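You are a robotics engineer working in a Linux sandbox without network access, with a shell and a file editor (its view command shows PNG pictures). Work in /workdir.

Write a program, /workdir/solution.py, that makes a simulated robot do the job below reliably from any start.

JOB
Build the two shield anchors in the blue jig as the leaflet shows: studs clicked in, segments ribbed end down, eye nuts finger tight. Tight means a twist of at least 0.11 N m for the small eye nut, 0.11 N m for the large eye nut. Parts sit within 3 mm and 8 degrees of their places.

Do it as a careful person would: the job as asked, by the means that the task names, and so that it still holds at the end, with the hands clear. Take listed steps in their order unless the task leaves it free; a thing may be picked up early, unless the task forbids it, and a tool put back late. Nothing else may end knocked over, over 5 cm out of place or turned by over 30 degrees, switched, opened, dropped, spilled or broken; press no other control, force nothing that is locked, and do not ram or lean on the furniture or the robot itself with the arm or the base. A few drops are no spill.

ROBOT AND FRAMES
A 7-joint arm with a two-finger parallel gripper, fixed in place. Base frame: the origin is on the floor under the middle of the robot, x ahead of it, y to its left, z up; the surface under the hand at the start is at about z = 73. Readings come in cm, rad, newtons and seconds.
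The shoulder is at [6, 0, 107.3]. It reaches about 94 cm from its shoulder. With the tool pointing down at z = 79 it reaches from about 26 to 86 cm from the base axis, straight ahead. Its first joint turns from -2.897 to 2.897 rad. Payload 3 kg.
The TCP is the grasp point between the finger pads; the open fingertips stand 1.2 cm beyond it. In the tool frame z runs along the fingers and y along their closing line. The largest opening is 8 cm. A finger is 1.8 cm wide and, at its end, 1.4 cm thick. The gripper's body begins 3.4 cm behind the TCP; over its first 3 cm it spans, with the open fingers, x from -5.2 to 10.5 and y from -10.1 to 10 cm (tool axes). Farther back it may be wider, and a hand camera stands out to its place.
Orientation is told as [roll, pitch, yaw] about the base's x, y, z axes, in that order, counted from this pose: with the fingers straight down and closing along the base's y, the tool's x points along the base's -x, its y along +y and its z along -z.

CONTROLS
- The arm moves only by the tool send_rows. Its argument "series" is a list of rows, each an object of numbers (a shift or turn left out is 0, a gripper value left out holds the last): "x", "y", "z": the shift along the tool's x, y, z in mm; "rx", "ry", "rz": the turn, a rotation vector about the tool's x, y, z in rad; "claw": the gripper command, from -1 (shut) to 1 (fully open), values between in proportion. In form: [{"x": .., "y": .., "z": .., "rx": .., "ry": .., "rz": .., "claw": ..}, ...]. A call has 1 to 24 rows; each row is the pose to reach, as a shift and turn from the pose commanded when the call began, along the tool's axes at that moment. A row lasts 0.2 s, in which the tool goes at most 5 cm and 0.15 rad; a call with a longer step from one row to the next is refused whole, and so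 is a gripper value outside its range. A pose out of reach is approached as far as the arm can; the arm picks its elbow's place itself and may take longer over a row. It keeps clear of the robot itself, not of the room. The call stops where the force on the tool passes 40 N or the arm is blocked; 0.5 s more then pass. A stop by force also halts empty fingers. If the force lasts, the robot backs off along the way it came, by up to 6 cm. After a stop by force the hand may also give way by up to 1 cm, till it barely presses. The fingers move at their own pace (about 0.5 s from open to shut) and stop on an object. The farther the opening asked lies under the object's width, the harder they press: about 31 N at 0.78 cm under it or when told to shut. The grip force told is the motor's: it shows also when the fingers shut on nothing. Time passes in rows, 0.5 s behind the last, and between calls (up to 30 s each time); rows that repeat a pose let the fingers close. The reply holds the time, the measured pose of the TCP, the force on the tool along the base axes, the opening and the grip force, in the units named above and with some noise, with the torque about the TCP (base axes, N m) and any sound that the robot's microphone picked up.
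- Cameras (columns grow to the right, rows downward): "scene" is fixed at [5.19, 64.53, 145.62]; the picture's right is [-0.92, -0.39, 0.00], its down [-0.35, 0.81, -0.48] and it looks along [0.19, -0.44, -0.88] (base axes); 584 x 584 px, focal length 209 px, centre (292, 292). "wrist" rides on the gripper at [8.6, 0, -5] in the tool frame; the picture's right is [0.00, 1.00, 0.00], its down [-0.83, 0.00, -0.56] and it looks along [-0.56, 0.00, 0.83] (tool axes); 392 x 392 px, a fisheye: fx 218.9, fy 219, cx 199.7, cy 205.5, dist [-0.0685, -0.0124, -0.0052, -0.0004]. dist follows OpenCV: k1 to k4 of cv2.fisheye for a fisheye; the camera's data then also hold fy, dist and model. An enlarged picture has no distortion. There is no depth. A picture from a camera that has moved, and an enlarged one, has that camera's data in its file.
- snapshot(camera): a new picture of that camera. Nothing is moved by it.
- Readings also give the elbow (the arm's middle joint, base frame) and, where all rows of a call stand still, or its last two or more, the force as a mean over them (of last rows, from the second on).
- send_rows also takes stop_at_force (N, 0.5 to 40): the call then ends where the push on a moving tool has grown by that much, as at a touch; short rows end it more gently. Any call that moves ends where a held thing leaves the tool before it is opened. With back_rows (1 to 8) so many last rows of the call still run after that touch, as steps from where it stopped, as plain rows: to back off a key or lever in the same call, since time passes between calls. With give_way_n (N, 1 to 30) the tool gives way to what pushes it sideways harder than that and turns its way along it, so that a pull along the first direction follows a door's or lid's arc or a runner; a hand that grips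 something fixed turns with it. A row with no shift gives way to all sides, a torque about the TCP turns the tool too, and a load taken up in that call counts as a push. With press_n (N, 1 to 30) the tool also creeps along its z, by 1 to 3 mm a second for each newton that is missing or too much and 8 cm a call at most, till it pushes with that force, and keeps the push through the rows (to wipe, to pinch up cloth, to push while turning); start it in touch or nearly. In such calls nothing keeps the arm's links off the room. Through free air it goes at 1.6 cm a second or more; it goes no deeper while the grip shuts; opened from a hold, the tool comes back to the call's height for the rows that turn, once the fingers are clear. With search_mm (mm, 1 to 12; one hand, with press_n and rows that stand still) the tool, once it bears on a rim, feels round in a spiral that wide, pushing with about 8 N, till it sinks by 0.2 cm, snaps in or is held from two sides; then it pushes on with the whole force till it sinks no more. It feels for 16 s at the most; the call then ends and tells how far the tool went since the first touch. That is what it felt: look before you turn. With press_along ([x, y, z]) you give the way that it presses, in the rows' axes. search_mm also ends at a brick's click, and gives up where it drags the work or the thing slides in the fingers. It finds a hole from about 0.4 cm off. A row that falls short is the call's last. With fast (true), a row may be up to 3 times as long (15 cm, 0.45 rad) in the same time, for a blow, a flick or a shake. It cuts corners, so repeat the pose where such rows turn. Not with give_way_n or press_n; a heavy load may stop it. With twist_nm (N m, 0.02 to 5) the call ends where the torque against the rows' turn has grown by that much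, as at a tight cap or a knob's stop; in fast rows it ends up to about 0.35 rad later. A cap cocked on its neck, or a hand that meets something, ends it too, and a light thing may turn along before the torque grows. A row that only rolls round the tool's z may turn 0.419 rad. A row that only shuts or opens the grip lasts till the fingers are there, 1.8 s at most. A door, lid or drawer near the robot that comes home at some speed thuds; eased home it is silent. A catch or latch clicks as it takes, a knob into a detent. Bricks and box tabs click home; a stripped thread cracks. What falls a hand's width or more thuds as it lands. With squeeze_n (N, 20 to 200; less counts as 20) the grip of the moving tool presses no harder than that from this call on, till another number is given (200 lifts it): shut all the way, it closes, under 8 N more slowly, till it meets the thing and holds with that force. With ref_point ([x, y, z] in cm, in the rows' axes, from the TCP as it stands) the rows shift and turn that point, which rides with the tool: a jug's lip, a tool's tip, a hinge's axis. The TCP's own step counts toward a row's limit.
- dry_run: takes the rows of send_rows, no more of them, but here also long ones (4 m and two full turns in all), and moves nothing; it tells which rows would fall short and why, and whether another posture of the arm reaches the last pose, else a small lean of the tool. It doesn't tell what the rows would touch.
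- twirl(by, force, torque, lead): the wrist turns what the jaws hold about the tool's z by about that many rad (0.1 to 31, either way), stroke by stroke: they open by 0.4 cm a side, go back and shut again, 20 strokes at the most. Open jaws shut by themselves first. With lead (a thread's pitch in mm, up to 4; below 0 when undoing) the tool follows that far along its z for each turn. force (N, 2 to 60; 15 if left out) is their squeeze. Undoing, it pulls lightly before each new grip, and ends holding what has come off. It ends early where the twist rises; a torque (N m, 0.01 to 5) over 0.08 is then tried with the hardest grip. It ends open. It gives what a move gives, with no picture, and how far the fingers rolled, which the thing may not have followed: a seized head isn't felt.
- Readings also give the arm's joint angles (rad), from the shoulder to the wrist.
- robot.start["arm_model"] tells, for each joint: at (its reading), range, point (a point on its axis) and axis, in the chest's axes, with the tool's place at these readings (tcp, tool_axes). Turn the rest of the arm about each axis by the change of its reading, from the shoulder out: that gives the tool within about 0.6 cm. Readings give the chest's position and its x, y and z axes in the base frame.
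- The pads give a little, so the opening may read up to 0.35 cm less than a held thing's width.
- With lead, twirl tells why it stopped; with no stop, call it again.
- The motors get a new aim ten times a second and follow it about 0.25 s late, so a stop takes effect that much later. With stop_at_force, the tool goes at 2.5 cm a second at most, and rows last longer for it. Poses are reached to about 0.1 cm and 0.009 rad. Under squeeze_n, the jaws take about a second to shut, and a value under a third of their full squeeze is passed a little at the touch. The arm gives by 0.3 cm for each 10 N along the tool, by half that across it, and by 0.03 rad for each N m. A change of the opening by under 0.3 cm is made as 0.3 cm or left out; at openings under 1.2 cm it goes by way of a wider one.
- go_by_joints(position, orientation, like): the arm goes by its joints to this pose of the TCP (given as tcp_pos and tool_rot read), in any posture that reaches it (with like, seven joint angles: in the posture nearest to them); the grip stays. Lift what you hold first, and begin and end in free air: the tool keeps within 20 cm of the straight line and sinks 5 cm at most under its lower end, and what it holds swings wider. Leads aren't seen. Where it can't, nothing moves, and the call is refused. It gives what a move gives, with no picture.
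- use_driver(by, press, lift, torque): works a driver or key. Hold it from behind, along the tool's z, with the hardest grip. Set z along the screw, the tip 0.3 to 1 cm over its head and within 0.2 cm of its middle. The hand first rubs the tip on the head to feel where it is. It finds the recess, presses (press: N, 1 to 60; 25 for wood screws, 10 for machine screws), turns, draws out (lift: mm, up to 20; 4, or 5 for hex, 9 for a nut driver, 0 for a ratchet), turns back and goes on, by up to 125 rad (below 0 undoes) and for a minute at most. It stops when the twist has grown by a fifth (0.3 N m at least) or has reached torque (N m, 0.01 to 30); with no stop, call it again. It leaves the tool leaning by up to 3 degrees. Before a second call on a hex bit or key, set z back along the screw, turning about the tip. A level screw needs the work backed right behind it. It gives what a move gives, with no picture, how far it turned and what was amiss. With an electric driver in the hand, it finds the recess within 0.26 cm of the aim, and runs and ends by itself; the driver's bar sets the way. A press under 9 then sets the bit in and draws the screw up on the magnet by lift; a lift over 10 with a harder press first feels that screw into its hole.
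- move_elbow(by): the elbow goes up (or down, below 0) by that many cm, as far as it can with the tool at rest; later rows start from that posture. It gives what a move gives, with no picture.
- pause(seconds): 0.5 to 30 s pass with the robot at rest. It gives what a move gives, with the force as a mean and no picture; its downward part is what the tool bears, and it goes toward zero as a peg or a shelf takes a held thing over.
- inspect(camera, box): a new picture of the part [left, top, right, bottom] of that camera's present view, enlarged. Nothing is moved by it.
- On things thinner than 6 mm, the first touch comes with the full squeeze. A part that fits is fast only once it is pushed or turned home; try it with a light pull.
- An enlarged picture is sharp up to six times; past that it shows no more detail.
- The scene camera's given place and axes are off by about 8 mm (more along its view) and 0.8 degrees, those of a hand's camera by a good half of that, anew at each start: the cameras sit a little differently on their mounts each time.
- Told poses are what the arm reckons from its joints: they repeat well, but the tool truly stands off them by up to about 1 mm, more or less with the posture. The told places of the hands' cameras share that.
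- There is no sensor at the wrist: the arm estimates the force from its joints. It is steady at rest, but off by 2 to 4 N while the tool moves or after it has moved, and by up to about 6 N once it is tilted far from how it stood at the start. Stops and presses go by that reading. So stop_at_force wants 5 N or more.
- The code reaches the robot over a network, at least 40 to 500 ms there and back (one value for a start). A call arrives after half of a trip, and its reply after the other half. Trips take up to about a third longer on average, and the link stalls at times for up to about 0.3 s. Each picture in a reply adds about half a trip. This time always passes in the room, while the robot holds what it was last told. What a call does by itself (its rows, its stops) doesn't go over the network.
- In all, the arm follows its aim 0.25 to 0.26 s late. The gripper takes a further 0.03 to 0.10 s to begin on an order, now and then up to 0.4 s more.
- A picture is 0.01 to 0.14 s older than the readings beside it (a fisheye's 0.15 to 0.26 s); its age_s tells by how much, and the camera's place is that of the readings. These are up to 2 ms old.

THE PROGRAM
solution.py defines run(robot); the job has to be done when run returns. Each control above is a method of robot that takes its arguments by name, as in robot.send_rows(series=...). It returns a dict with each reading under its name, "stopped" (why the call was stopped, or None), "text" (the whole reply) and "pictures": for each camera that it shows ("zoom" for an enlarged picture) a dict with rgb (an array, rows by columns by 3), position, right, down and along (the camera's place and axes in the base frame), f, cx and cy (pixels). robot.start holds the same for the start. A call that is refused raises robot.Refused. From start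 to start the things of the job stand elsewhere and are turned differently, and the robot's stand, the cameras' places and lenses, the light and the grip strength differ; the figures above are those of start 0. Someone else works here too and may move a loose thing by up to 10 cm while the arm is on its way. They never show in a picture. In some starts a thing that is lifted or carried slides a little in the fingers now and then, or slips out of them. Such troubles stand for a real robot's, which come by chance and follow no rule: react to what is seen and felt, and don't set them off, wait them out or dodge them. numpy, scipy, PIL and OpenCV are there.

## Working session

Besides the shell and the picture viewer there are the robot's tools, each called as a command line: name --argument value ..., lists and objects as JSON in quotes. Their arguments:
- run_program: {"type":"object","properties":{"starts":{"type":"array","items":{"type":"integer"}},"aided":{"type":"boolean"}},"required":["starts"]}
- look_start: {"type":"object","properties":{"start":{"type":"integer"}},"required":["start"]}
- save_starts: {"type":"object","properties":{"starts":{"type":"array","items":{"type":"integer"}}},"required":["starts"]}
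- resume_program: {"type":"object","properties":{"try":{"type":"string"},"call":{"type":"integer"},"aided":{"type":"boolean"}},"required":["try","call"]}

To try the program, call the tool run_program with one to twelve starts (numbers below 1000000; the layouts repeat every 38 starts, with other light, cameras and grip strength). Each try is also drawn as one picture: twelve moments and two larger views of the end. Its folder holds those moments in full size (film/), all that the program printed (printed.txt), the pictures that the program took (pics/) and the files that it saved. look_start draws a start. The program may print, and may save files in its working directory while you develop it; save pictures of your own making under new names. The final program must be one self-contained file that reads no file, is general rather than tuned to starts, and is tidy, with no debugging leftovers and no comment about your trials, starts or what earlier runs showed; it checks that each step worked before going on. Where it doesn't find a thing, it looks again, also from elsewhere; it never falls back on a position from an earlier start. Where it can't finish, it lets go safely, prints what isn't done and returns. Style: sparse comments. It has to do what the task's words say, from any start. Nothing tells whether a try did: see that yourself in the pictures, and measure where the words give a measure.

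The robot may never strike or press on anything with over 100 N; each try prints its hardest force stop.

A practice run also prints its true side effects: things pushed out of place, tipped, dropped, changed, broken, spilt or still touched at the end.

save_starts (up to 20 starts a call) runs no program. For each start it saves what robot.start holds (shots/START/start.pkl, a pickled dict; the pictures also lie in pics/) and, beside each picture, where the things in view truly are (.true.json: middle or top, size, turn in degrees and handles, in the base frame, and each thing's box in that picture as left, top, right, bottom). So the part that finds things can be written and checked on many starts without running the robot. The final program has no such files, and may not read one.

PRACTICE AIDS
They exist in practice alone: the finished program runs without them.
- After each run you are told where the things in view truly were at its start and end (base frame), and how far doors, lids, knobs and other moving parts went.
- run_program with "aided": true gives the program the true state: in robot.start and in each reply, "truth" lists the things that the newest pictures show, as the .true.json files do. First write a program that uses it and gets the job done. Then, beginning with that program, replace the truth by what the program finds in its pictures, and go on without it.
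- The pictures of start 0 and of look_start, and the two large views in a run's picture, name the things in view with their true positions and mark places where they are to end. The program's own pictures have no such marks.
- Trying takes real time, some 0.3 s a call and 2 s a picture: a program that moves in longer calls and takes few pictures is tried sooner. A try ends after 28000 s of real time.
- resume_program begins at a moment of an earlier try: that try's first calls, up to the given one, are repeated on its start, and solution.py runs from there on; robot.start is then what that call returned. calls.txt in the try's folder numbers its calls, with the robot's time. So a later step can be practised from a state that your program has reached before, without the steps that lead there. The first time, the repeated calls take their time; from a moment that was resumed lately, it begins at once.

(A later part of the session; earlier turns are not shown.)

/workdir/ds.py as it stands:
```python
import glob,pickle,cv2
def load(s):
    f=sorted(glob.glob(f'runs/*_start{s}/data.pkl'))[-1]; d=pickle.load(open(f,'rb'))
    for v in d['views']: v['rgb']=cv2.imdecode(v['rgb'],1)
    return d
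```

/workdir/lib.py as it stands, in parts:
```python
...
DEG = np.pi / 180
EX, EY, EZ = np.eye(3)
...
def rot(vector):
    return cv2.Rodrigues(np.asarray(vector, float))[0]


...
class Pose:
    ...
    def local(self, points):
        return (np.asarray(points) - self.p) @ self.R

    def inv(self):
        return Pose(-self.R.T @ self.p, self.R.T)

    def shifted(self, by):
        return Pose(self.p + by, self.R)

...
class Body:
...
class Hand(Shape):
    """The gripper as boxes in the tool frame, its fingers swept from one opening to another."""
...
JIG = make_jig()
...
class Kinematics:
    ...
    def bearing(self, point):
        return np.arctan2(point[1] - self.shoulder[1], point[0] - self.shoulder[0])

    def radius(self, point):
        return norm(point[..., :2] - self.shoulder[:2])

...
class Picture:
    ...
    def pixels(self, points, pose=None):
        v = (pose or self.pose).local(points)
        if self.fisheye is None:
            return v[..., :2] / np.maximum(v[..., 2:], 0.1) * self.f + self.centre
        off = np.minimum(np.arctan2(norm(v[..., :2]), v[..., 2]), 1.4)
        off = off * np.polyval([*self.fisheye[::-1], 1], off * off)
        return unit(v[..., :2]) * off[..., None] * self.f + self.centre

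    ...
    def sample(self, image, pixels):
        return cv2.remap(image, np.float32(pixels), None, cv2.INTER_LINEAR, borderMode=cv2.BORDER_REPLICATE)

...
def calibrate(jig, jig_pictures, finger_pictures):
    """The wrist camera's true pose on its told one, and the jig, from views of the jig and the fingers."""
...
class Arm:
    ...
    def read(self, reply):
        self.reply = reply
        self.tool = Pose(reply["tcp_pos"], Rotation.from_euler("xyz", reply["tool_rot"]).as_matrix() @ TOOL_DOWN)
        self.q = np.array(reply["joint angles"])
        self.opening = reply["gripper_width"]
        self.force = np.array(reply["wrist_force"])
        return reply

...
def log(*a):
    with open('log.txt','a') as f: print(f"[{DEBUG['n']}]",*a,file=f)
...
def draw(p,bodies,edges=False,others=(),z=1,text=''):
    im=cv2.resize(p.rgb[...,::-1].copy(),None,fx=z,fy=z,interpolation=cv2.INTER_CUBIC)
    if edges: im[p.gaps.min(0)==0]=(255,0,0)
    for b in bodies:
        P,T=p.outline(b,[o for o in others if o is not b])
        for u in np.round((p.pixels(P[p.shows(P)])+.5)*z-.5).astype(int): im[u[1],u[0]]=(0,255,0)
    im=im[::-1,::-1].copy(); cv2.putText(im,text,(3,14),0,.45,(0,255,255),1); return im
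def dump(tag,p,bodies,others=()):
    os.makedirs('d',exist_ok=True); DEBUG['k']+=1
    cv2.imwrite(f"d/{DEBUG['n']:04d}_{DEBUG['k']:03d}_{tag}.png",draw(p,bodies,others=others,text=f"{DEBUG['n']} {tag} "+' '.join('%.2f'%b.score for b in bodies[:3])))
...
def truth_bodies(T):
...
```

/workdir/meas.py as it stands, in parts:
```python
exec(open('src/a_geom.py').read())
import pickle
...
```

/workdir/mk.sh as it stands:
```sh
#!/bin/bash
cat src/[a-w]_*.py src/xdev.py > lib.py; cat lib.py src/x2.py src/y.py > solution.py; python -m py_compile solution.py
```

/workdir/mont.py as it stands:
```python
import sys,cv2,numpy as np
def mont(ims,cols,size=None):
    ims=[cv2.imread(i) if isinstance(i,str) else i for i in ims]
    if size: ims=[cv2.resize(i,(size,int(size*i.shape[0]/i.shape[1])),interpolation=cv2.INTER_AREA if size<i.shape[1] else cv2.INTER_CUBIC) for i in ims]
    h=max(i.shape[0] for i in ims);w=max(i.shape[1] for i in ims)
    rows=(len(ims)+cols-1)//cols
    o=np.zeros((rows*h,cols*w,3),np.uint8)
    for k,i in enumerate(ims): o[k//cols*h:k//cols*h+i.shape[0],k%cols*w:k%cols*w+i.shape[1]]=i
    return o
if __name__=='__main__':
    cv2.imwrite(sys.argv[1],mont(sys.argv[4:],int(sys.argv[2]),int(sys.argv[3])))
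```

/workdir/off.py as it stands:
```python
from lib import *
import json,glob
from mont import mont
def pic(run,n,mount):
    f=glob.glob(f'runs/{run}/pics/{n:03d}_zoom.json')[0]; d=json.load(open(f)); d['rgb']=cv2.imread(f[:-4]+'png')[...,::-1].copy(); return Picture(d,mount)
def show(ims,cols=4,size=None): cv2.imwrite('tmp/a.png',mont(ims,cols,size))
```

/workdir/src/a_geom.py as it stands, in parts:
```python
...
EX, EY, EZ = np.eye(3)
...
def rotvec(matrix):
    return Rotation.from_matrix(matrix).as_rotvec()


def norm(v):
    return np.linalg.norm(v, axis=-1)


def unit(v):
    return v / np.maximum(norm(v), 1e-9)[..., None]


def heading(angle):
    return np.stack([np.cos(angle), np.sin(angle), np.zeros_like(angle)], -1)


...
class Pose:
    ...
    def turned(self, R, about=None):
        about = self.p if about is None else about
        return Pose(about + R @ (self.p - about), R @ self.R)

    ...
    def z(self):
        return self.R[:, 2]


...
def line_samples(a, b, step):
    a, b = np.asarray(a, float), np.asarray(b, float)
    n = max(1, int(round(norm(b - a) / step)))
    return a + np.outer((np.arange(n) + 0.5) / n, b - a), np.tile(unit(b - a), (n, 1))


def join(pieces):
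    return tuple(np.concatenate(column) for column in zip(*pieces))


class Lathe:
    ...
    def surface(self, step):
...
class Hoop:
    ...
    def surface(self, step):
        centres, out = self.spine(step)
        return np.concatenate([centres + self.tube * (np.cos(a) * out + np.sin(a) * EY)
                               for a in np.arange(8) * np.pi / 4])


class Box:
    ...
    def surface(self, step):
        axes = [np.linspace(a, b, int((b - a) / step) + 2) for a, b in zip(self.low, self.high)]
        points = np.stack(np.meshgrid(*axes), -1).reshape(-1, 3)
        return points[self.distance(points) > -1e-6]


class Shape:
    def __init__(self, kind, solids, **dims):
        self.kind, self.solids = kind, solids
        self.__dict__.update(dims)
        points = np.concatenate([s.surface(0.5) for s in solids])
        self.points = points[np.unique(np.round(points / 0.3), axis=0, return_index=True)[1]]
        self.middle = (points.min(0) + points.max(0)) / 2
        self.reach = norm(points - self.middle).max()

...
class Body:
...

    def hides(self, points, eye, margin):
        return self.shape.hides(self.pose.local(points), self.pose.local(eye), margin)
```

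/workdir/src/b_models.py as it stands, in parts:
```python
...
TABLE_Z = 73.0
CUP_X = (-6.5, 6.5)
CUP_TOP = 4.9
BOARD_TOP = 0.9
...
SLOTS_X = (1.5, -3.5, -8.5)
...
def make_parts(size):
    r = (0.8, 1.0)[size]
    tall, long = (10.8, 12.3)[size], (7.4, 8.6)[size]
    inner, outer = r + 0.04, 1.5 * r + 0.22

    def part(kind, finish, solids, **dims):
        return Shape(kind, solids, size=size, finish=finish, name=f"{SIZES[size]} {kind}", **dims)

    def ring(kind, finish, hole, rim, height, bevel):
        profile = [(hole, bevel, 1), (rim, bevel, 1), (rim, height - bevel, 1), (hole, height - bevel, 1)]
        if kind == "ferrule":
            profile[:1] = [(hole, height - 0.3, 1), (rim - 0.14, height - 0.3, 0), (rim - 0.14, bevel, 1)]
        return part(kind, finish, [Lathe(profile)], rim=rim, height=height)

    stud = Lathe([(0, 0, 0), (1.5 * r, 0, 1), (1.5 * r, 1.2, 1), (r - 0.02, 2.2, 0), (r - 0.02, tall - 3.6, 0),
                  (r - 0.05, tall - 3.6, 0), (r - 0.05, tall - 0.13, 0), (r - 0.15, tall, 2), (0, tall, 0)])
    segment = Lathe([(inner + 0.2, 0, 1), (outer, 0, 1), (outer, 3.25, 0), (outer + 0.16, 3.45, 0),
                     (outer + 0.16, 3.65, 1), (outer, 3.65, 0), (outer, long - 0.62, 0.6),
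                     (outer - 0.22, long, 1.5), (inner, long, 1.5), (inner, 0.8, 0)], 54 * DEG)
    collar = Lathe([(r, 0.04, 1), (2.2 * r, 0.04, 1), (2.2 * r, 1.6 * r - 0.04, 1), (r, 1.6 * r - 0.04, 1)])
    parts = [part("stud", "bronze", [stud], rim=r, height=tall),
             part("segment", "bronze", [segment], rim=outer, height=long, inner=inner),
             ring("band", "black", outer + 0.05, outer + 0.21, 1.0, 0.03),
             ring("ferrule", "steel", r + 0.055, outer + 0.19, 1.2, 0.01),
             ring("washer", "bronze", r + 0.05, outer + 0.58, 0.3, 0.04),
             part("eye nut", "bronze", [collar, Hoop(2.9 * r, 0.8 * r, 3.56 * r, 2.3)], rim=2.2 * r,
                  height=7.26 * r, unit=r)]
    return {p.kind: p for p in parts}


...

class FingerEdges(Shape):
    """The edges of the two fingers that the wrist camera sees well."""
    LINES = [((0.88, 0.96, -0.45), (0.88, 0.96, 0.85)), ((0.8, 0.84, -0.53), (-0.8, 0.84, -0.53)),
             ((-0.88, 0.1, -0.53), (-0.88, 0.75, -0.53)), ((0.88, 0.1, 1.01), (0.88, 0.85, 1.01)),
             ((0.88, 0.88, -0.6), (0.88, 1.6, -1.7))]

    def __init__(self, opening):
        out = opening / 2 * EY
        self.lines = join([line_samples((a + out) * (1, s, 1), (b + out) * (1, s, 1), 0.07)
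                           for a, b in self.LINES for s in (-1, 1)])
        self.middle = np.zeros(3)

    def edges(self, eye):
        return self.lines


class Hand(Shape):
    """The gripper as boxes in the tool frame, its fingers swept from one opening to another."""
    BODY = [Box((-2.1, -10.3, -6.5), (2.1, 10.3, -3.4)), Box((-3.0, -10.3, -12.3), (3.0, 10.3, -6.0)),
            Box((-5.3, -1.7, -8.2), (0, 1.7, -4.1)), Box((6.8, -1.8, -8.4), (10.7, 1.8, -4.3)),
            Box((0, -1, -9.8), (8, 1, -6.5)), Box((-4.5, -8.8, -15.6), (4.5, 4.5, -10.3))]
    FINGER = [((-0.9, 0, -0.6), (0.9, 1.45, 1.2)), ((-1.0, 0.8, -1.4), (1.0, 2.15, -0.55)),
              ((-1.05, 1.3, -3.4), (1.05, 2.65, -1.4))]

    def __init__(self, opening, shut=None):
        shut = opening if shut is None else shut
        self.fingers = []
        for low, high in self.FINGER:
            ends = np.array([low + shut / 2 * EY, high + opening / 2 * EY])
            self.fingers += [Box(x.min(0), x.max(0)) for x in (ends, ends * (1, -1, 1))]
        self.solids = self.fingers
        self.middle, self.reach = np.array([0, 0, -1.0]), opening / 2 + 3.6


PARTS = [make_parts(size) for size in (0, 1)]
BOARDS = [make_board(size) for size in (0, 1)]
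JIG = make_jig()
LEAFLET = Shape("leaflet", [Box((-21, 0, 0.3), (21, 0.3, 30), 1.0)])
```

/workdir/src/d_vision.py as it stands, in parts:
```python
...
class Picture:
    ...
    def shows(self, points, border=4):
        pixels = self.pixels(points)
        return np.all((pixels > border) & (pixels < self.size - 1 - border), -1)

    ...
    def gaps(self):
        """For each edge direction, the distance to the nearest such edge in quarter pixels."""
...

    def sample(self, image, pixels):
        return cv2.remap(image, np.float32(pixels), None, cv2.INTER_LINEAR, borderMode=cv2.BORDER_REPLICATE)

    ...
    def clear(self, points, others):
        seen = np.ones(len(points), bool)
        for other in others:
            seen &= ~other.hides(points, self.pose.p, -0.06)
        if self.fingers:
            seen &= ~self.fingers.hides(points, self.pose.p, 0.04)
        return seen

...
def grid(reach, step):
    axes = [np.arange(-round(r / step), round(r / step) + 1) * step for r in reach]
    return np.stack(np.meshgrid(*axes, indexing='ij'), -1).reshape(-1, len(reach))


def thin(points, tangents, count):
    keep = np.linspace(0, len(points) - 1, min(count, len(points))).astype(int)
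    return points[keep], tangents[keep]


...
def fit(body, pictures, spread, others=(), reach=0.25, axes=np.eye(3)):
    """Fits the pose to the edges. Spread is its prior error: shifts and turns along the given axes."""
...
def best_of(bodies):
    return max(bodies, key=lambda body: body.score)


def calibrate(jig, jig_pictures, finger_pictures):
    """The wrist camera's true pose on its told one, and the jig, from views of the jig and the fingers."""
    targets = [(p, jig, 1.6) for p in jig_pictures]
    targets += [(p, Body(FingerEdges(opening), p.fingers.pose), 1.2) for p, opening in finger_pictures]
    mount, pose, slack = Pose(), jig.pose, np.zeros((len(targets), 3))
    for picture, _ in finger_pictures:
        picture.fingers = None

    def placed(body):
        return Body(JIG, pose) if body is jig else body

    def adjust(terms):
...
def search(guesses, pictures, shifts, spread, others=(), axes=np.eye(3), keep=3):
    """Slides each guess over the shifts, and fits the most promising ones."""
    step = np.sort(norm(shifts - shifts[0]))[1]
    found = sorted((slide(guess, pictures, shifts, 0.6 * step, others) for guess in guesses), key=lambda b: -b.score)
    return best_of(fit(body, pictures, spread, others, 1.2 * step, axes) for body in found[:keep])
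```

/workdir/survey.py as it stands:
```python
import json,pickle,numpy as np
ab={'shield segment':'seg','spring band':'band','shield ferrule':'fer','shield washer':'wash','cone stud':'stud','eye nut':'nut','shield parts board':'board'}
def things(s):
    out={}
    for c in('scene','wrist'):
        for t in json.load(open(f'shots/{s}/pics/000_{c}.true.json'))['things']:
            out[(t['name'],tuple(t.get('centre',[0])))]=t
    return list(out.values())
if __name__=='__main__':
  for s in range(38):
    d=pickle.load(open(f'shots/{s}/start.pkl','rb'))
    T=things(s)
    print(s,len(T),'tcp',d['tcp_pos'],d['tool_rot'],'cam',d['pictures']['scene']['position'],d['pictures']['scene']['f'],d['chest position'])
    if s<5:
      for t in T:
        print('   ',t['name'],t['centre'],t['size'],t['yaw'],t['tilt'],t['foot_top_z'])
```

```bash
cd /workdir
cat > t3.py <<'EOF'
from off import *
from ds import load
out={}
for s in (0,1,2,8):
    d=load(s); vs=d['views']; ms=[Pose(*v['tcp']).inv()@Picture(v).told for v in vs]
    M=Pose(np.mean([m.p for m in ms],0),Rotation.from_matrix([m.R for m in ms]).mean().as_matrix())
    jp=[Picture(v) for v in vs if v['tag']=='cal']; fp=[]
    for v in vs:
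        if v['tag']=='fing':
            p=Picture(v); p.fingers=Body(Hand(30),p.told@M.inv()); fp.append((p,v['w']))
    m,j=calibrate(Body(JIG,Pose(*d['J'])),jp,fp); out[s]=[(x.p,x.R) for x in(m,j.pose,M)]; print(s,j.pose.p,j.score)
pickle.dump(out,open('tmp/cal2.pkl','wb'))
EOF
python t3.py; cat >> off.py <<'EOF'
from ds import load
def old(s):
    d=load(s); m,J,M=[Pose(*x) for x in pickle.load(open('tmp/cal2.pkl','rb'))[s]]; P={}
    for v in d['views']:
        p=Picture(v,m); p.fingers=Body(Hand(v['w']),p.told@M.inv()); P.setdefault(v['tag'],[]).append(p)
    return P,J,truth_bodies(d['truth'])
def plane(p,F,xr,yr,ppc,tick=5):
    X,Y=np.meshgrid(np.arange(xr[0],xr[1],1/ppc),np.arange(yr[1],yr[0],-1/ppc)); im=p.sample(p.rgb[...,::-1].copy(),p.pixels(F(np.dstack([X,Y,0*X]))))
    for x in np.arange(np.ceil(xr[0]/tick)*tick,xr[1],tick): c=int((x-xr[0])*ppc); im[::6,c]=(0,255,0); cv2.putText(im,'%g'%x,(c,10),0,.35,(0,255,255))
    for y in np.arange(np.floor(yr[1]/tick)*tick,yr[0],-tick): c=int((yr[1]-y)*ppc); im[c,::6]=(0,255,0); cv2.putText(im,'%g'%y,(0,c),0,.35,(0,255,255))
    return im
EOF
python - <<'EOF'
from off import *
import json,glob
from survey import things
for s in range(38):
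    for t in things(s):
        if 'leaf' in t['name'] or 'board' in t['name']: print(s,t)
ims=[]
P,J,T=old(1); print(J.local([65.6,61.3,86.3]),J.local([34.6,55.4,74.3]))
R=rot(-43*DEG*EZ)@rot(62*DEG*EX)
ims.append(plane(P['leaf'][0],Pose([65.6,61.3,86.3],R),(-24,24),(-18,18),15,2))
ims.append(plane(P['fish'][1],Pose([65.6,61.3,86.3],R),(-24,24),(-18,18),15,2))
for s in (1,2):
    P,J,T=old(s); ims.append(np.hstack([plane(P['fish'][0],J.shifted(z*EZ),(-65,-35),(-15,30),12) for z in (20,0)]))
show(ims,2)
EOF
```

```text
0 [36.537 48.995 73.043] 0.7764997215345391
1 [49.834 33.579 72.977] 0.8371266473411707
2 [60.445 30.016 72.976] 0.8163091735767105
8 [32.114 51.34  73.048] 0.7126711457843583
29 {'name': 'large shield parts board', 'centre': [66.8, 11.0, 74.3], 'size': [23.0, 22.0, 2.7], 'yaw': -45.0, 'tilt': 0, 'foot_top_z': [73.0, 75.7], 'box': [93, 169, 223, 279]}
33 {'name': 'large shield parts board', 'centre': [67.8, 13.9, 74.3], 'size': [23.0, 22.0, 2.7], 'yaw': -37.0, 'tilt': 0, 'foot_top_z': [73.0, 75.7], 'box': [223, 114, 354, 259]}
[-8.407 30.749 13.353] [-26.195   4.698   1.323]
```

View /workdir/tmp/a.png

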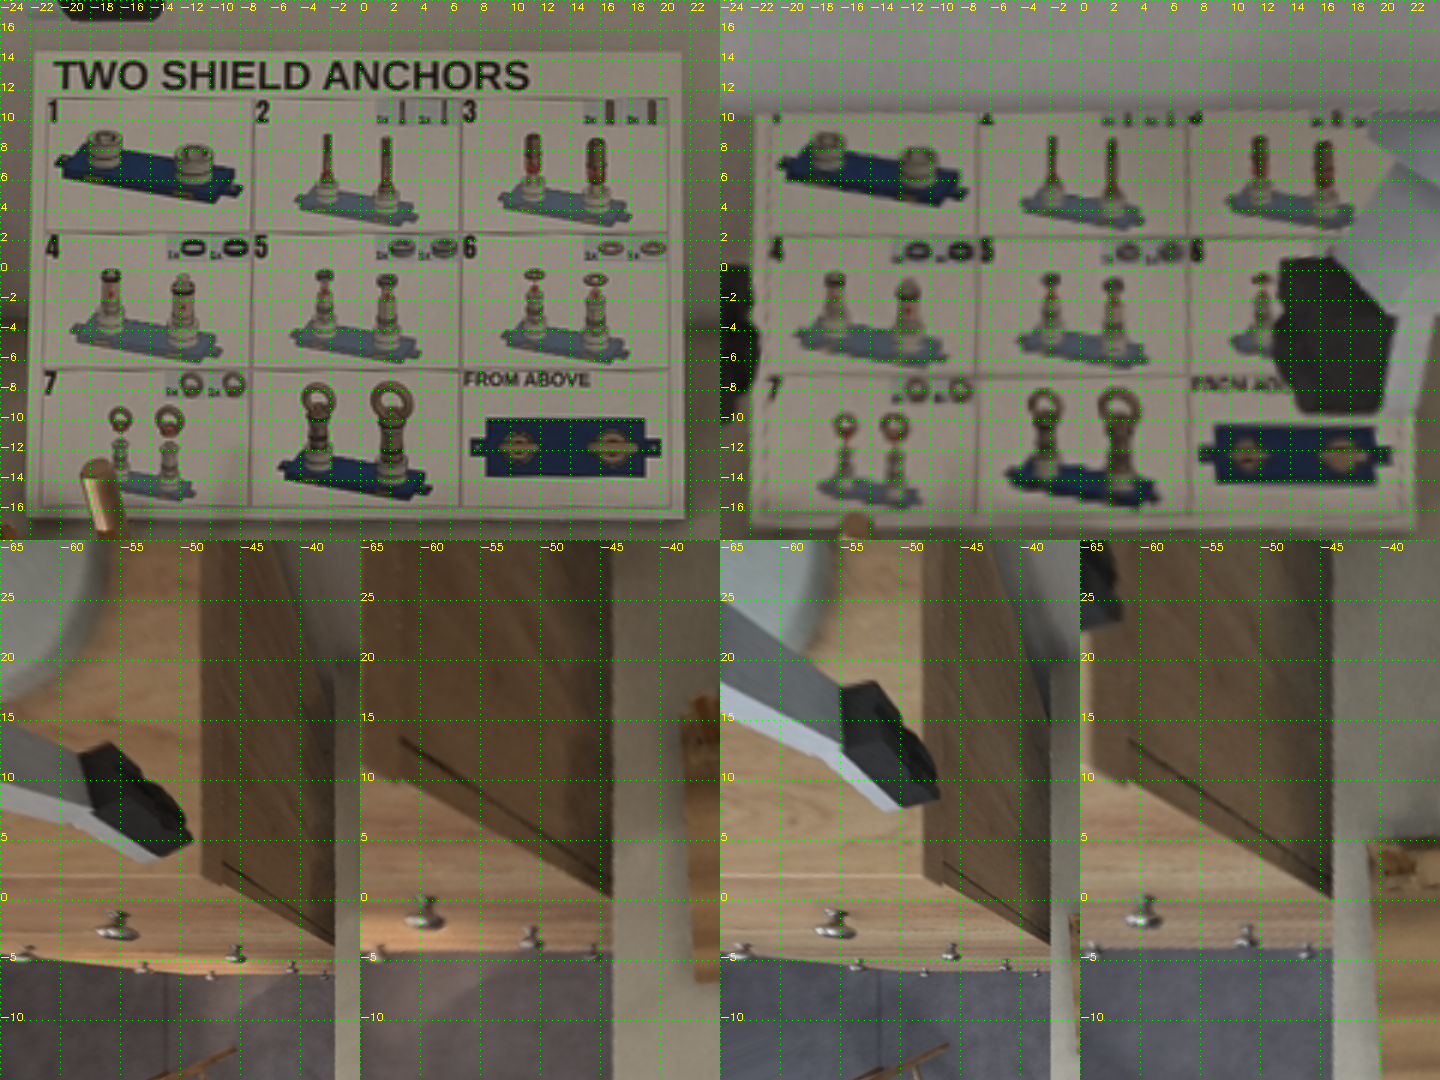

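```bash
cd /workdir && python - <<'EOF'
s=open('src/b_models.py').read()
a=s.index('class FingerEdges'); b=s.index('class Hand')
s=s[:a]+'''class Drawing(Shape):
    """A shape that is recognised by the given lines alone."""

    def __init__(self, kind, solids, lines, step):
        super().__init__(kind, solids, spacing=2 * step)
        self.lines = join([line_samples(a, b, step) for a, b in lines])

    def edges(self, eye):
        return self.lines


def finger_edges(opening):
    lines = [((0.88, 0.96, -0.45), (0.88, 0.96, 0.85)), ((0.8, 0.84, -0.53), (-0.8, 0.84, -0.53)),
             ((-0.88, 0.1, -0.53), (-0.88, 0.75, -0.53)), ((0.88, 0.1, 1.01), (0.88, 0.85, 1.01)),
             ((0.88, 0.88, -0.6), (0.88, 1.6, -1.7))] + opening / 2 * EY
    return Drawing("fingers", [Box((-1, -1, -1), (1, 1, 1))], [*lines, *lines * (1, -1, 1)], 0.07)


def make_leaflet():
    """It is drawn lying in its xy plane, with the middle of its lower edge at the origin."""
    lines = [((x, 0.8, 0), (x, 27, 0)) for x in (-21, -20.2, -6.73, 6.73, 20.2, 21)]
    lines += [((-20.2, y, 0), (20.2, y, 0)) for y in (0, 0.8, 9.55, 18.3, 27.05, 30.1)]
    return Drawing("leaflet", [Box((-21, 0, -0.3), (21, 30.1, 0))], lines, 1.5)


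def make_chest():
    """The chest of drawers beside the table, from the near corner of its top."""
    lines = [((0, 0, 0), (-25, 0, 0)), ((0, 0, 0), (0, 25, 0))]
    return Drawing("chest", [Box((-30, 0, -20), (0, 42, 0)), Box((-30, 8, 0), (-4, 42, 40))], lines, 1.0)


'''+s[b:]
s=s.replace('LEAFLET = Shape("leaflet", [Box((-21, 0, 0.3), (21, 0.3, 30), 1.0)])','LEAFLET = make_leaflet()\nCHEST = make_chest()')
s=s.replace("(1.5 * r, 0, 1), (1.5 * r, 1.2, 1), (r - 0.02, 2.2, 0), (r - 0.02, tall - 3.6, 0),\n                  (r - 0.05, tall - 3.6, 0), (r - 0.05, tall - 0.13, 0)","(1.5 * r, 0, 1), (1.5 * r - 0.17, 1.6, 1), (r, 1.6, 0), (r, tall - 0.2, 0)")
open('src/b_models.py','w').write(s)
s=open('src/a_geom.py').read()
s=s.replace("def __init__(self, kind, solids, **dims):","def __init__(self, kind, solids, spacing=0.25, **dims):").replace("s.surface(0.5) for","s.surface(spacing) for").replace("np.round(points / 0.3)","np.round(2 * points / spacing)")
open('src/a_geom.py','w').write(s)
s=open('src/d_vision.py').read()
s=s.replace("FingerEdges(opening)","finger_edges(opening)")
open('src/d_vision.py','w').write(s)
EOF
./mk.sh; python - <<'EOF'
from off import *
ims=[]
for s in (1,2,8):
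    P,J,T=old(s)
    g=[Body(LEAFLET,J@Pose([0,22,0],rot(y*DEG*EZ)@rot(62*DEG*EX))) for y in range(-12,13,4)]
    b=search(g,P['leaf'],grid((14,8,0),.5)@J.R.T,[1,1,.2,.05,.01,.05],axes=J.R); b=fit(b,P['fish'][1:2]+P['leaf'],[1,1,.5,.05,.01,.05],axes=J.R,reach=.8)
    print(s,round(b.score,2),J.local(b.pose.p),Rotation.from_matrix(J.R.T@b.pose.R).as_euler('xyz',True))
    c=best_of(fit(Body(CHEST,J@Pose([-30,-8,42]+np.array([-19.2,10.1,-22])*k)),P['fish'][:2],[2,2,2,.002,.002,.005],reach=.6) for k in np.arange(.8,1.25,.05)); print(round(c.score,2),J.local(c.pose.p))
    if s==1: ims+=[draw(P['leaf'][0],[b]),draw(P['fish'][0],[b,c]),draw(P['fish'][1],[b,c])]
d=pickle.load(open('runs/010_start1/studs.pkl','rb')); M=Pose(*d['mount']); TM=Pose(*d['tm'])
print(sorted(os.listdir('runs/010_start1/pics'))[-34::2])
show(ims,3)
EOF
```

```text
1 0.69 [-7.937 21.029  0.703] [59.386  0.451  2.649]
0.83 [-46.478   0.862  22.125]
2 0.64 [-3.964 21.327  0.816] [58.971  0.369 -2.181]
0.75 [-48.555   2.066  19.455]
8 0.5 [-4.382 21.418  0.769] [59.955  0.389 -5.33 ]
0.57 [-46.623   1.152  21.901]
['030_zoom.json', '033_scene.json', '038_zoom.json', '040_zoom.json', '048_zoom.json', '053_zoom.json', '056_scene.json', '058_scene.json', '061_scene.json', '062_scene.json', '067_zoom.json', '069_zoom.json', '077_zoom.json', '082_zoom.json', '085_scene.json', '087_scene.json', '090_scene.json']
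```

View /workdir/tmp/a.png

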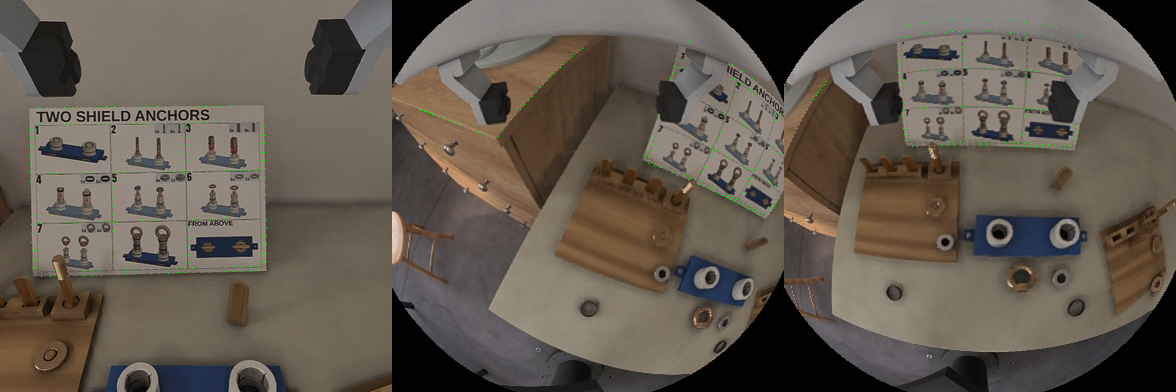

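```bash
cd /workdir && python - <<'EOF'
s=open('src/a_geom.py').read()
s=s.replace("""        points = np.stack(np.meshgrid(*axes), -1).reshape(-1, 3)
        return points[self.distance(points) > -1e-6]""","""        faces = [np.meshgrid(*axes[:k], axes[k][[0, -1]], *axes[k + 1:]) for k in range(3)]
        return np.concatenate([np.stack(pair, -1).reshape(-1, 3) for pair in faces])""")
s=s.replace("""        points = np.concatenate([s.surface(spacing) for s in solids])
        self.points = points[np.unique(np.round(2 * points / spacing), axis=0, return_index=True)[1]]
        self.middle = (points.min(0) + points.max(0)) / 2
        self.reach = norm(points - self.middle).max()""","""        self.points = np.concatenate([s.surface(0.25) for s in solids])
        self.middle = (self.points.min(0) + self.points.max(0)) / 2
        self.reach = norm(self.points - self.middle).max()""").replace("solids, spacing=0.25, **dims","solids, **dims")
s=s.replace("""    def hides(self, points, eye, margin):
        return self.shape""","""    def turned(self, vector, about=None):
        return Body(self.shape, self.pose.turned(rot(vector), self.middle if about is None else about))

    def distance(self, points):
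        return self.shape.distance(self.pose.local(points))

    def hides(self, points, eye, margin):
        return self.shape""")
open('src/a_geom.py','w').write(s)
s=open('src/b_models.py').read()
s=s.replace("super().__init__(kind, solids, spacing=2 * step)","super().__init__(kind, solids)")
open('src/b_models.py','w').write(s)
s=open('src/d_vision.py').read()
s=s.replace("""    def sample(self, image, pixels):""","""    def blank(self, bodies):
        \"\"\"Keeps the edges of these bodies, of which only a board's base counts as ground, out of the votes.\"\"\"
        mask = np.zeros(self.rgb.shape[:2], np.uint8)
        for body in bodies:
            for solid in body.shape.solids[body.shape.kind == "board":]:
                points = body.pose(solid.surface(max(0.5, body.shape.reach / 10)))
                points = points[self.pose.local(points)[:, 2] > 2]
                if len(points):
                    cv2.fillConvexPoly(mask, cv2.convexHull(np.int32(self.pixels(points))), 1)
        self.gaps[:, cv2.dilate(mask, np.ones((5, 5))) > 0] = self.OUTSIDE

    def colour(self, body, others=()):
        \"\"\"The body's brightness against the whole picture, and its warmth.\"\"\"
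        points = body.points[::len(body.shape.points) // 150 + 1]
        points = points[self.shows(points) & self.clear(points, [body, *others])]
        if not len(points):
            return None
        tones = np.median(self.sample(self.tones, self.pixels(points)[None])[0], axis=0)
        return tones[0] - np.median(self.tones[::8, ::8, 0]), tones[1] + tones[2]

    def sample(self, image, pixels):""")
open('src/d_vision.py','w').write(s)
s=open('src/b_models.py').read()
s=s.replace("        self.solids = self.fingers\n","        self.kind, self.solids = \"hand\", self.fingers\n")
open('src/b_models.py','w').write(s)
EOF
cat > src/f_find.py <<'EOF'


# ---------------------------------------------------------------- finding things

def floor_grid(frame, xs, ys, step):
    x, y = np.meshgrid(np.arange(*xs, step), np.arange(*ys, step))
    return frame(np.dstack([x, y, 0 * x]))


def best_rectangle(mask, step, half, yaws, allowed):
    """The score, cell and yaw of the rectangle that stands out best in a map."""
    reach = int((norm(half) + 4) / step)
    u, v = np.meshgrid(*[np.arange(-reach, reach + 1) * step] * 2)
    found = []
    for yaw in yaws:
        beyond = np.maximum(np.abs(u * np.cos(yaw) + v * np.sin(yaw)) - half[0],
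                            np.abs(v * np.cos(yaw) - u * np.sin(yaw)) - half[1])
        inside, around = beyond < 0, (beyond >= 0) & (beyond < 3)
        scores = cv2.filter2D(np.float32(mask), -1, inside / inside.sum() - around / around.sum()) * allowed
        found.append((scores.max(), np.unravel_index(scores.argmax(), scores.shape), yaw))
    return max(found)


def spot_jig(pictures, kin):
    """The jig's rough pose from its blue plate, with y pointing away from the robot."""
    cells = floor_grid(Pose((TABLE_Z + 1.5) * EZ), (-40, 100), (-90, 90), 0.5)
    found = []
    for picture in pictures:
        rgb = picture.sample(np.float32(picture.rgb), picture.pixels(cells)) + 4
        blue = np.clip(4 * np.log(rgb[..., 2] / rgb[..., 0]) - 1, 0, 1) * picture.shows(cells)
        score, cell, yaw = best_rectangle(blue, 0.5, (10.5, 3.8), np.arange(36) * 5 * DEG,
                                          np.abs(kin.radius(cells) - 58) < 28)
        if score > 0.15:
            points = cells[blue > 0.1]
            points = cells[blue > min(0.5, blue.max() / 2)]
            points = points[np.all(np.abs(Pose(cells[cell], rot(yaw * EZ)).local(points)) < (18, 7, 1), 1)]
            middle, sides, angle = cv2.minAreaRect(np.float32([cells[cell], *points])[:, :2].copy())
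            yaw = (angle + 90 * (sides[0] < sides[1])) * DEG
            yaw += np.pi * (np.sin(kin.bearing(middle) - yaw) < 0)
            found.append(Body(JIG, Pose((*middle, TABLE_Z), rot(yaw * EZ)), score))
    return best_of(found) if found else None


def find_boards(frame, pictures):
    cells = floor_grid(frame, BENCH_X, BENCH_Y, 0.5)
    warmth = np.ma.median(np.ma.array([p.sample(p.tones, p.pixels(cells))[..., 1:].sum(-1) for p in pictures],
                                      mask=[~p.shows(cells) for p in pictures]), axis=0)
    wood = np.clip(4 * (warmth - np.ma.median(warmth)) - 0.5, 0, 1).filled(0)
    boards = []
    for shape, side in zip(BOARDS, (-1, 1)):
        _, cell, yaw = best_rectangle(wood, 0.5, (11.5, 11), np.arange(-45, 45, 3) * DEG,
                                      frame.local(cells)[..., 0] * side > 0)
        guesses = [Body(shape, Pose(cells[cell], frame.R @ rot((yaw + (quarter + fine) * DEG) * EZ)))
                   for quarter in (0, 90, 180, 270) for fine in (-4, -2, 0, 2, 4)]
        views = [p for p in pictures if p.shows(cells[cell], -100)]
        boards.append(search(guesses, views, grid((2.4, 2.4, 0), 0.3), (1, 1, 0.05, 0.002, 0.002, 0.05), keep=2))
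    return boards


def find_leaflet(frame, pictures):
    guesses = [Body(LEAFLET, frame @ Pose((0, 22, 0.7), rot(yaw * DEG * EZ) @ rot(60 * DEG * EX)))
               for yaw in range(-21, 22, 3)]
    return search(guesses, pictures, grid((20, 10, 0), 0.5) @ frame.R.T, (1, 1, 0.2, 0.02, 0.01, 0.05), axes=frame.R)


def find_chest(frame, pictures):
    guess = Body(CHEST, frame @ Pose((BENCH_X[0] - 2, 0, 21)))
    return search([guess], pictures, grid((5, 8, 5), 0.5) @ frame.R.T, (1, 1, 1, 0.002, 0.002, 0.01))


def home_places(board, shape):
    """Where a part stands in its holder."""
    places = {"stud": [(7.5, 8, BOARD_TOP)], "washer": [(7, 0, BOARD_TOP + 0.8)],
              "segment": [(x, 8.1 - shape.middle[0], BOARD_TOP) for x in SLOTS_X]}
    return [board.pose @ Pose(p, rot(90 * DEG * EZ)) for p in places.get(shape.kind, [])]


def rests(shape, usual):
    """The poses in which a part can lie on level ground, its middle over the origin."""
    upright = (0 * EX, 1)
    ways = {"stud": ([], [(92.5 * EX, 36), upright]),
            "segment": ([(0 * EX, 12)], [(-90 * EY, 36), (88 * EY, 36)]),
            "band": ([upright], [(90 * EX, 18), (30 * EX, 8)]),
            "ferrule": ([upright], [(180 * EX, 1), (90 * EX, 18), (30 * EX, 8)]),
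            "washer": ([upright], [(25 * EX, 8)]),
            "eye nut": ([(106 * EX, 20)], [(0 * EX, 12)])}[shape.kind][not usual]
    for tilt, count in ways:
        for k in range(count):
            R = rot(2 * np.pi * k / count * EZ) @ rot(tilt * DEG)
            yield Pose((*-(R @ shape.middle)[:2], -(shape.points @ R[2]).min()), R)


def rest_variants(body):
    """The body, and the ways in which it may be propped up on an edge."""
    if body.shape.kind in ("stud", "segment"):
        if body.pose.z[2] > 0.9:
            return [body.turned(a * DEG * EZ) for a in ((0, -12, 12) if body.shape.kind == "segment" else (0,))]
        return [body.turned(a * DEG * unit(np.cross(body.pose.z, EZ))) for a in (0, -9, 9, -18, 18)]
    tilt = (14 if body.shape.kind == "eye nut" else 22) * DEG
    return [body] + [body.turned(tilt * heading(a)) for a in np.arange(8) * np.pi / 4]


def rest_spread(body):
    standing = body.shape.kind in ("stud", "segment") and body.pose.z[2] > 0.99
    return (0.4, 0.4, 0.06, 0.012, 0.012, 0.3) if standing else (0.4, 0.4, 0.2, 0.15, 0.15, 0.2)


def sightings(shape, usual, pictures, cells, count):
    """Rough poses on the ground cells at which the pictures suggest the part."""
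    poses = list(rests(shape, usual))
    votes, seen = np.zeros((len(poses), len(cells))), np.full((len(poses), len(cells)), 20.0)
    for picture in pictures:
        shown = np.flatnonzero(picture.shows(cells, -10))
        if len(shown):
            centre = cells[shown].mean(0)
            for k, pose in enumerate(poses):
                points, tangents = thin(*shape.edges(pose.local(picture.pose.p - centre)), 50)
                more = picture.votes(pose(points) + centre, tangents @ pose.R.T, cells[shown] - centre, 0.2)
                votes[k, shown] += more[0]
                seen[k, shown] += more[1]
    scores = votes / seen
    for _ in range(count * bool(poses)):
        k, cell = np.unravel_index(scores.argmax(), scores.shape)
        yield Body(shape, poses[k].shifted(cells[cell]), scores[k, cell])
        alike = [norm(rotvec(pose.R @ poses[k].R.T)) < 1.6 for pose in poses]
        scores[np.ix_(alike, norm(cells - cells[cell]) < 2)] = 0
EOF
python - <<'EOF'
s=open('/workdir/src/b_models.py').read()
s=s.replace("CUP_X = (-6.5, 6.5)","BENCH_X, BENCH_Y = (-44, 58), (-25, 34)\nCUP_X = (-6.5, 6.5)")
open('/workdir/src/b_models.py','w').write(s)
s=open('/workdir/src/f_find.py').read()
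s=s.replace("            points = cells[blue > 0.1]\n","")
open('/workdir/src/f_find.py','w').write(s)
EOF
./mk.sh; cat > t4.py <<'EOF'
from off import *
for s in map(int,sys.argv[1:]):
    P,J,T=old(s); pics=P['survey']; t=time.time()
    boards=find_boards(J,pics); leaf=find_leaflet(J,P['leaf']); fixed=[Body(JIG,J),*boards,leaf]
    print(s,[(J.local(b.pose.p).round(1),round(b.score,2)) for b in fixed[1:]],round(time.time()-t,1))
    cells=floor_grid(J,BENCH_X,BENCH_Y,.35).reshape(-1,3)
    for b in boards: cells[b.distance(cells+.4*EZ)<0,2]+=.9
    def rep(tag,b,b0=None):
        v=[p for p in pics if p.shows(b.middle,0)]; c=[c for c in (p.colour(b,fixed) for p in v) if c]
        tr=min(T,key=lambda t:norm(t.middle-b.middle)); ok=tr.shape is b.shape and norm(tr.middle-b.middle)<.6
        print('  ',tag,b.shape.name,'%.2f %.2f'%(b0.score if b0 else 0,b.score),len(v),np.median(c,0).round(2) if c else '','OK' if ok else '--',tr.shape.name if not ok else '',round(norm(tr.middle-b.middle),2)); return ok
    known=[]
    for size,bd in enumerate(boards):
        for S in PARTS[size].values():
            for h in home_places(bd,S):
                b=Body(S,h); v=[p for p in pics if p.shows(b.middle,-40)]
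                b=search([b],v,grid((.3,.3,0),.1),rest_spread(b),fixed)
                if rep('home',b): known.append(b)
    for p in pics: p.blank(fixed+known+[p.fingers])
    print(round(time.time()-t,1))
    for S in [PARTS[1]['segment']]+[PARTS[z][k] for z in(0,1) for k in('band','ferrule','eye nut')]:
        for b0 in sightings(S,True,pics,cells,7 if S.kind=='segment' else 3):
            v=[p for p in pics if p.shows(b0.middle,-20)]
            rep('free',search(rest_variants(b0),v,grid((.45,.45,.3*(S.kind!='segment')),.15),rest_spread(b0),fixed,keep=2),b0)
    print(round(time.time()-t,1))
EOF
python t4.py 1 8
```

```text
1 [(array([-26.2,   4.6,  -0.1]), np.float64(0.67)), (array([30.9, -6.7, -0.1]), np.float64(0.74)), (array([-8. , 21. ,  0.7]), np.float64(0.79))] 2.0
   home small stud 0.00 0.70 5 [-0.26  0.85] OK  0.11
   home small segment 0.00 0.80 7 [-0.42  1.21] OK  0.09
   home small segment 0.00 0.80 3 [-0.35  1.16] OK  0.13
   home small segment 0.00 0.80 3 [-0.38  1.01] OK  0.13
   home small washer 0.00 0.82 6 [-0.13  0.8 ] OK  0.05
   home large stud 0.00 0.77 3 [-0.35  0.84] OK  0.1
   home large segment 0.00 0.77 4 [-0.37  1.02] OK  0.08
   home large segment 0.00 0.53 3 [-0.44  0.85] -- large segment 3.26
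   home large segment 0.00 0.47 4 [-0.37  0.84] -- large segment 6.42
   home large washer 0.00 0.88 3 [-0.12  0.77] OK  0.07
2.8
   free large segment 0.70 0.79 5 [-0.27  0.71] OK  0.14
   free large segment 0.54 0.58 5 [-0.25  0.71] OK  0.46
   free large segment 0.43 0.59 3 [-0.39  0.88] -- large segment 1.56
   free large segment 0.41 0.38 8 [-0.32  0.88] -- small segment 2.71
   free large segment 0.40 0.50 3 [-0.22  0.91] -- large segment 0.64
   free large segment 0.39 0.53 2 [0.37 0.82] -- small segment 18.47
   free large segment 0.38 0.50 3 [-0.34  0.96] -- large segment 2.56
   free small band 0.70 0.73 5 [-0.55  0.24] OK  0.09
   free small band 0.65 0.60 7 [0.04 0.31] -- small ferrule 0.06
   free small band 0.61 0.57 6 [-0.27  0.59] -- small eye nut 0.47
   free small ferrule 0.72 0.76 7 [-0.13  0.36] OK  0.11
   free small ferrule 0.60 0.71 5 [-0.48  0.26] -- small band 0.23
   free small ferrule 0.55 0.47 5 [0.23 0.2 ] -- large ferrule 0.45
   free small eye nut 0.60 0.78 6 [-0.13  0.65] OK  0.09
   free small eye nut 0.48 0.50 6 [-0.34  0.88] -- small stud 4.58
   free small eye nut 0.46 0.47 3 [-0.06  0.75] -- large eye nut 1.95
   free large band 0.72 0.74 4 [-0.52  0.25] OK  0.14
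   free large band 0.66 0.52 7 [-0.18  0.59] -- small ferrule 0.52
   free large band 0.65 0.63 5 [0.19 0.25] -- large ferrule 0.46
   free large ferrule 0.67 0.77 5 [0.01 0.22] OK  0.14
   free large ferrule 0.58 0.54 7 [-0.16  0.38] -- small ferrule 0.59
   free large ferrule 0.58 0.55 5 [-0.28  0.29] -- small band 0.59
   free large eye nut 0.53 0.72 3 [-0.06  0.73] OK  0.11
   free large eye nut 0.42 0.41 3 [-0.02  0.74] -- large eye nut 1.62
   free large eye nut 0.42 0.42 3 [-0.48  0.85] -- large stud 5.04
20.2
8 [(array([-27.4,  -7.9,  -0.2]), np.float64(0.65)), (array([24.7, -8.2, -0.1]), np.float64(0.66)), (array([-4.4, 21.4,  0.8]), np.float64(0.62))] 1.7
   home small stud 0.00 0.44 2 [-0.44  1.  ] OK  0.35
   home small segment 0.00 0.51 1 [-0.18  0.76] OK  0.48
   home small segment 0.00 0.55 1 [-0.17  0.72] OK  0.26
   home small segment 0.00 0.63 4 [-0.36  1.05] OK  0.28
   home small washer 0.00 0.79 4 [-0.07  0.74] OK  0.17
   home large stud 0.00 0.68 4 [-0.24  0.79] OK  0.33
   home large segment 0.00 0.39 6 [-0.57  0.9 ] -- large stud 6.21
   home large segment 0.00 0.36 8 [-0.52  0.91] -- large segment 7.61
   home large segment 0.00 0.32 5 [-0.38  0.88] -- large segment 10.03
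   home large washer 0.00 0.79 4 [-0.2   0.83] OK  0.26
2.5
   free large segment 0.61 0.65 4 [-0.41  0.81] OK  0.14
   free large segment 0.48 0.47 4 [-0.41  0.73] OK  0.47
   free large segment 0.42 0.59 5 [-0.31  1.05] OK  0.07
   free large segment 0.41 0.37 6 [-0.45  0.93] -- large segment 5.34
   free large segment 0.39 0.34 5 [-0.4   0.97] -- large stud 4.91
   free large segment 0.39 0.33 5 [-0.47  0.96] -- large stud 4.57
   free large segment 0.39 0.32 5 [-0.27  0.23] -- small ferrule 9.28
   free small band 0.68 0.55 5 [-0.75  0.27] -- large band 0.35
   free small band 0.68 0.63 4 [-0.79  0.28] OK  0.3
   free small band 0.63 0.43 5 [-0.13  0.25] -- small ferrule 0.4
   free small ferrule 0.68 0.57 5 [-0.2   0.25] OK  0.34
   free small ferrule 0.62 0.55 4 [-0.74  0.29] -- small band 0.29
   free small ferrule 0.59 0.53 5 [-0.72  0.3 ] -- large band 0.43
   free small eye nut 0.60 0.71 5 [-0.25  0.71] OK  0.18
   free small eye nut 0.45 0.35 5 [-0.34  0.94] -- large band 11.23
   free small eye nut 0.44 0.37 6 [-0.38  0.94] -- large segment 7.83
   free large band 0.76 0.63 5 [-0.75  0.27] OK  0.28
   free large band 0.63 0.53 6 [0.   0.22] -- large ferrule 0.17
   free large band 0.61 0.44 5 [-0.24  0.34] -- small ferrule 0.49
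   free large ferrule 0.67 0.61 6 [-0.04  0.21] OK  0.36
   free large ferrule 0.66 0.56 5 [-0.64  0.29] -- large band 0.33
   free large ferrule 0.59 0.44 5 [-0.19  0.28] -- small ferrule 0.33
   free large eye nut 0.58 0.75 3 [-0.3   0.81] OK  0.46
   free large eye nut 0.40 0.40 3 [-0.29  0.81] -- large eye nut 1.26
   free large eye nut 0.40 0.51 6 [-0.34  0.09] -- large ferrule 13.73
18.9
```

```bash
cd /workdir && cat > t5.py <<'EOF'
from off import *
for s in map(int,sys.argv[1:]):
    P,J,T=old(s); pics=P['survey']; m=Pose(*pickle.load(open('tmp/cal2.pkl','rb'))[s][0]); print(s,m.p,rotvec(m.R))
    A=[];B=[]
    for p in pics:
        for t in T:
            if t.shape.kind in('band','ferrule','washer') and p.shows(t.middle,30):
                b=search([t],[p],grid((.6,.6,0),.1),[.3,.3,.001,.001,.001,.001])
                if b.score>.55:
                    C=p.fingers.pose@Pose(*pickle.load(open('tmp/cal2.pkl','rb'))[s][2])@m
                    u=unit(C.local(t.middle)); v=unit(C.local(b.middle)); A.append(u); B.append(v-u)
    A=np.array(A);B=np.array(B)
    X=np.zeros((len(A),2,4)); X[:,0,0]=X[:,1,1]=1; X[:,:,2]=A[:,:2]; X[:,0,3]=-A[:,1]; X[:,1,3]=A[:,0]
    c=np.linalg.lstsq(X.reshape(-1,4),B[:,:2].ravel(),rcond=None)[0]; print(len(A),'shift,scale,roll mrad',c*1000,'res',(X@c-B[:,:2]).std()*1000)
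EOF
python t5.py 0 1 2 8
```

```text
0 [-0.401 -0.291 -0.692] [-0.004  0.001  0.001]
19 shift,scale,roll mrad [ 0.013  1.996  0.484 -0.674] res 0.8979892094325403
1 [-0.217 -0.258 -0.61 ] [-0.005  0.006  0.003]
26 shift,scale,roll mrad [ 0.766 -0.393 -0.575 -2.286] res 0.7519540933999833
2 [-0.183  0.015 -0.195] [-0.    -0.006 -0.   ]
16 shift,scale,roll mrad [ 0.376  0.339 -0.42  -1.238] res 0.5594398520078011
8 [ 0.145 -0.305 -1.651] [-0.008  0.006  0.004]
19 shift,scale,roll mrad [ 1.017  3.307  0.726 -6.609] res 0.9352900116933388
```

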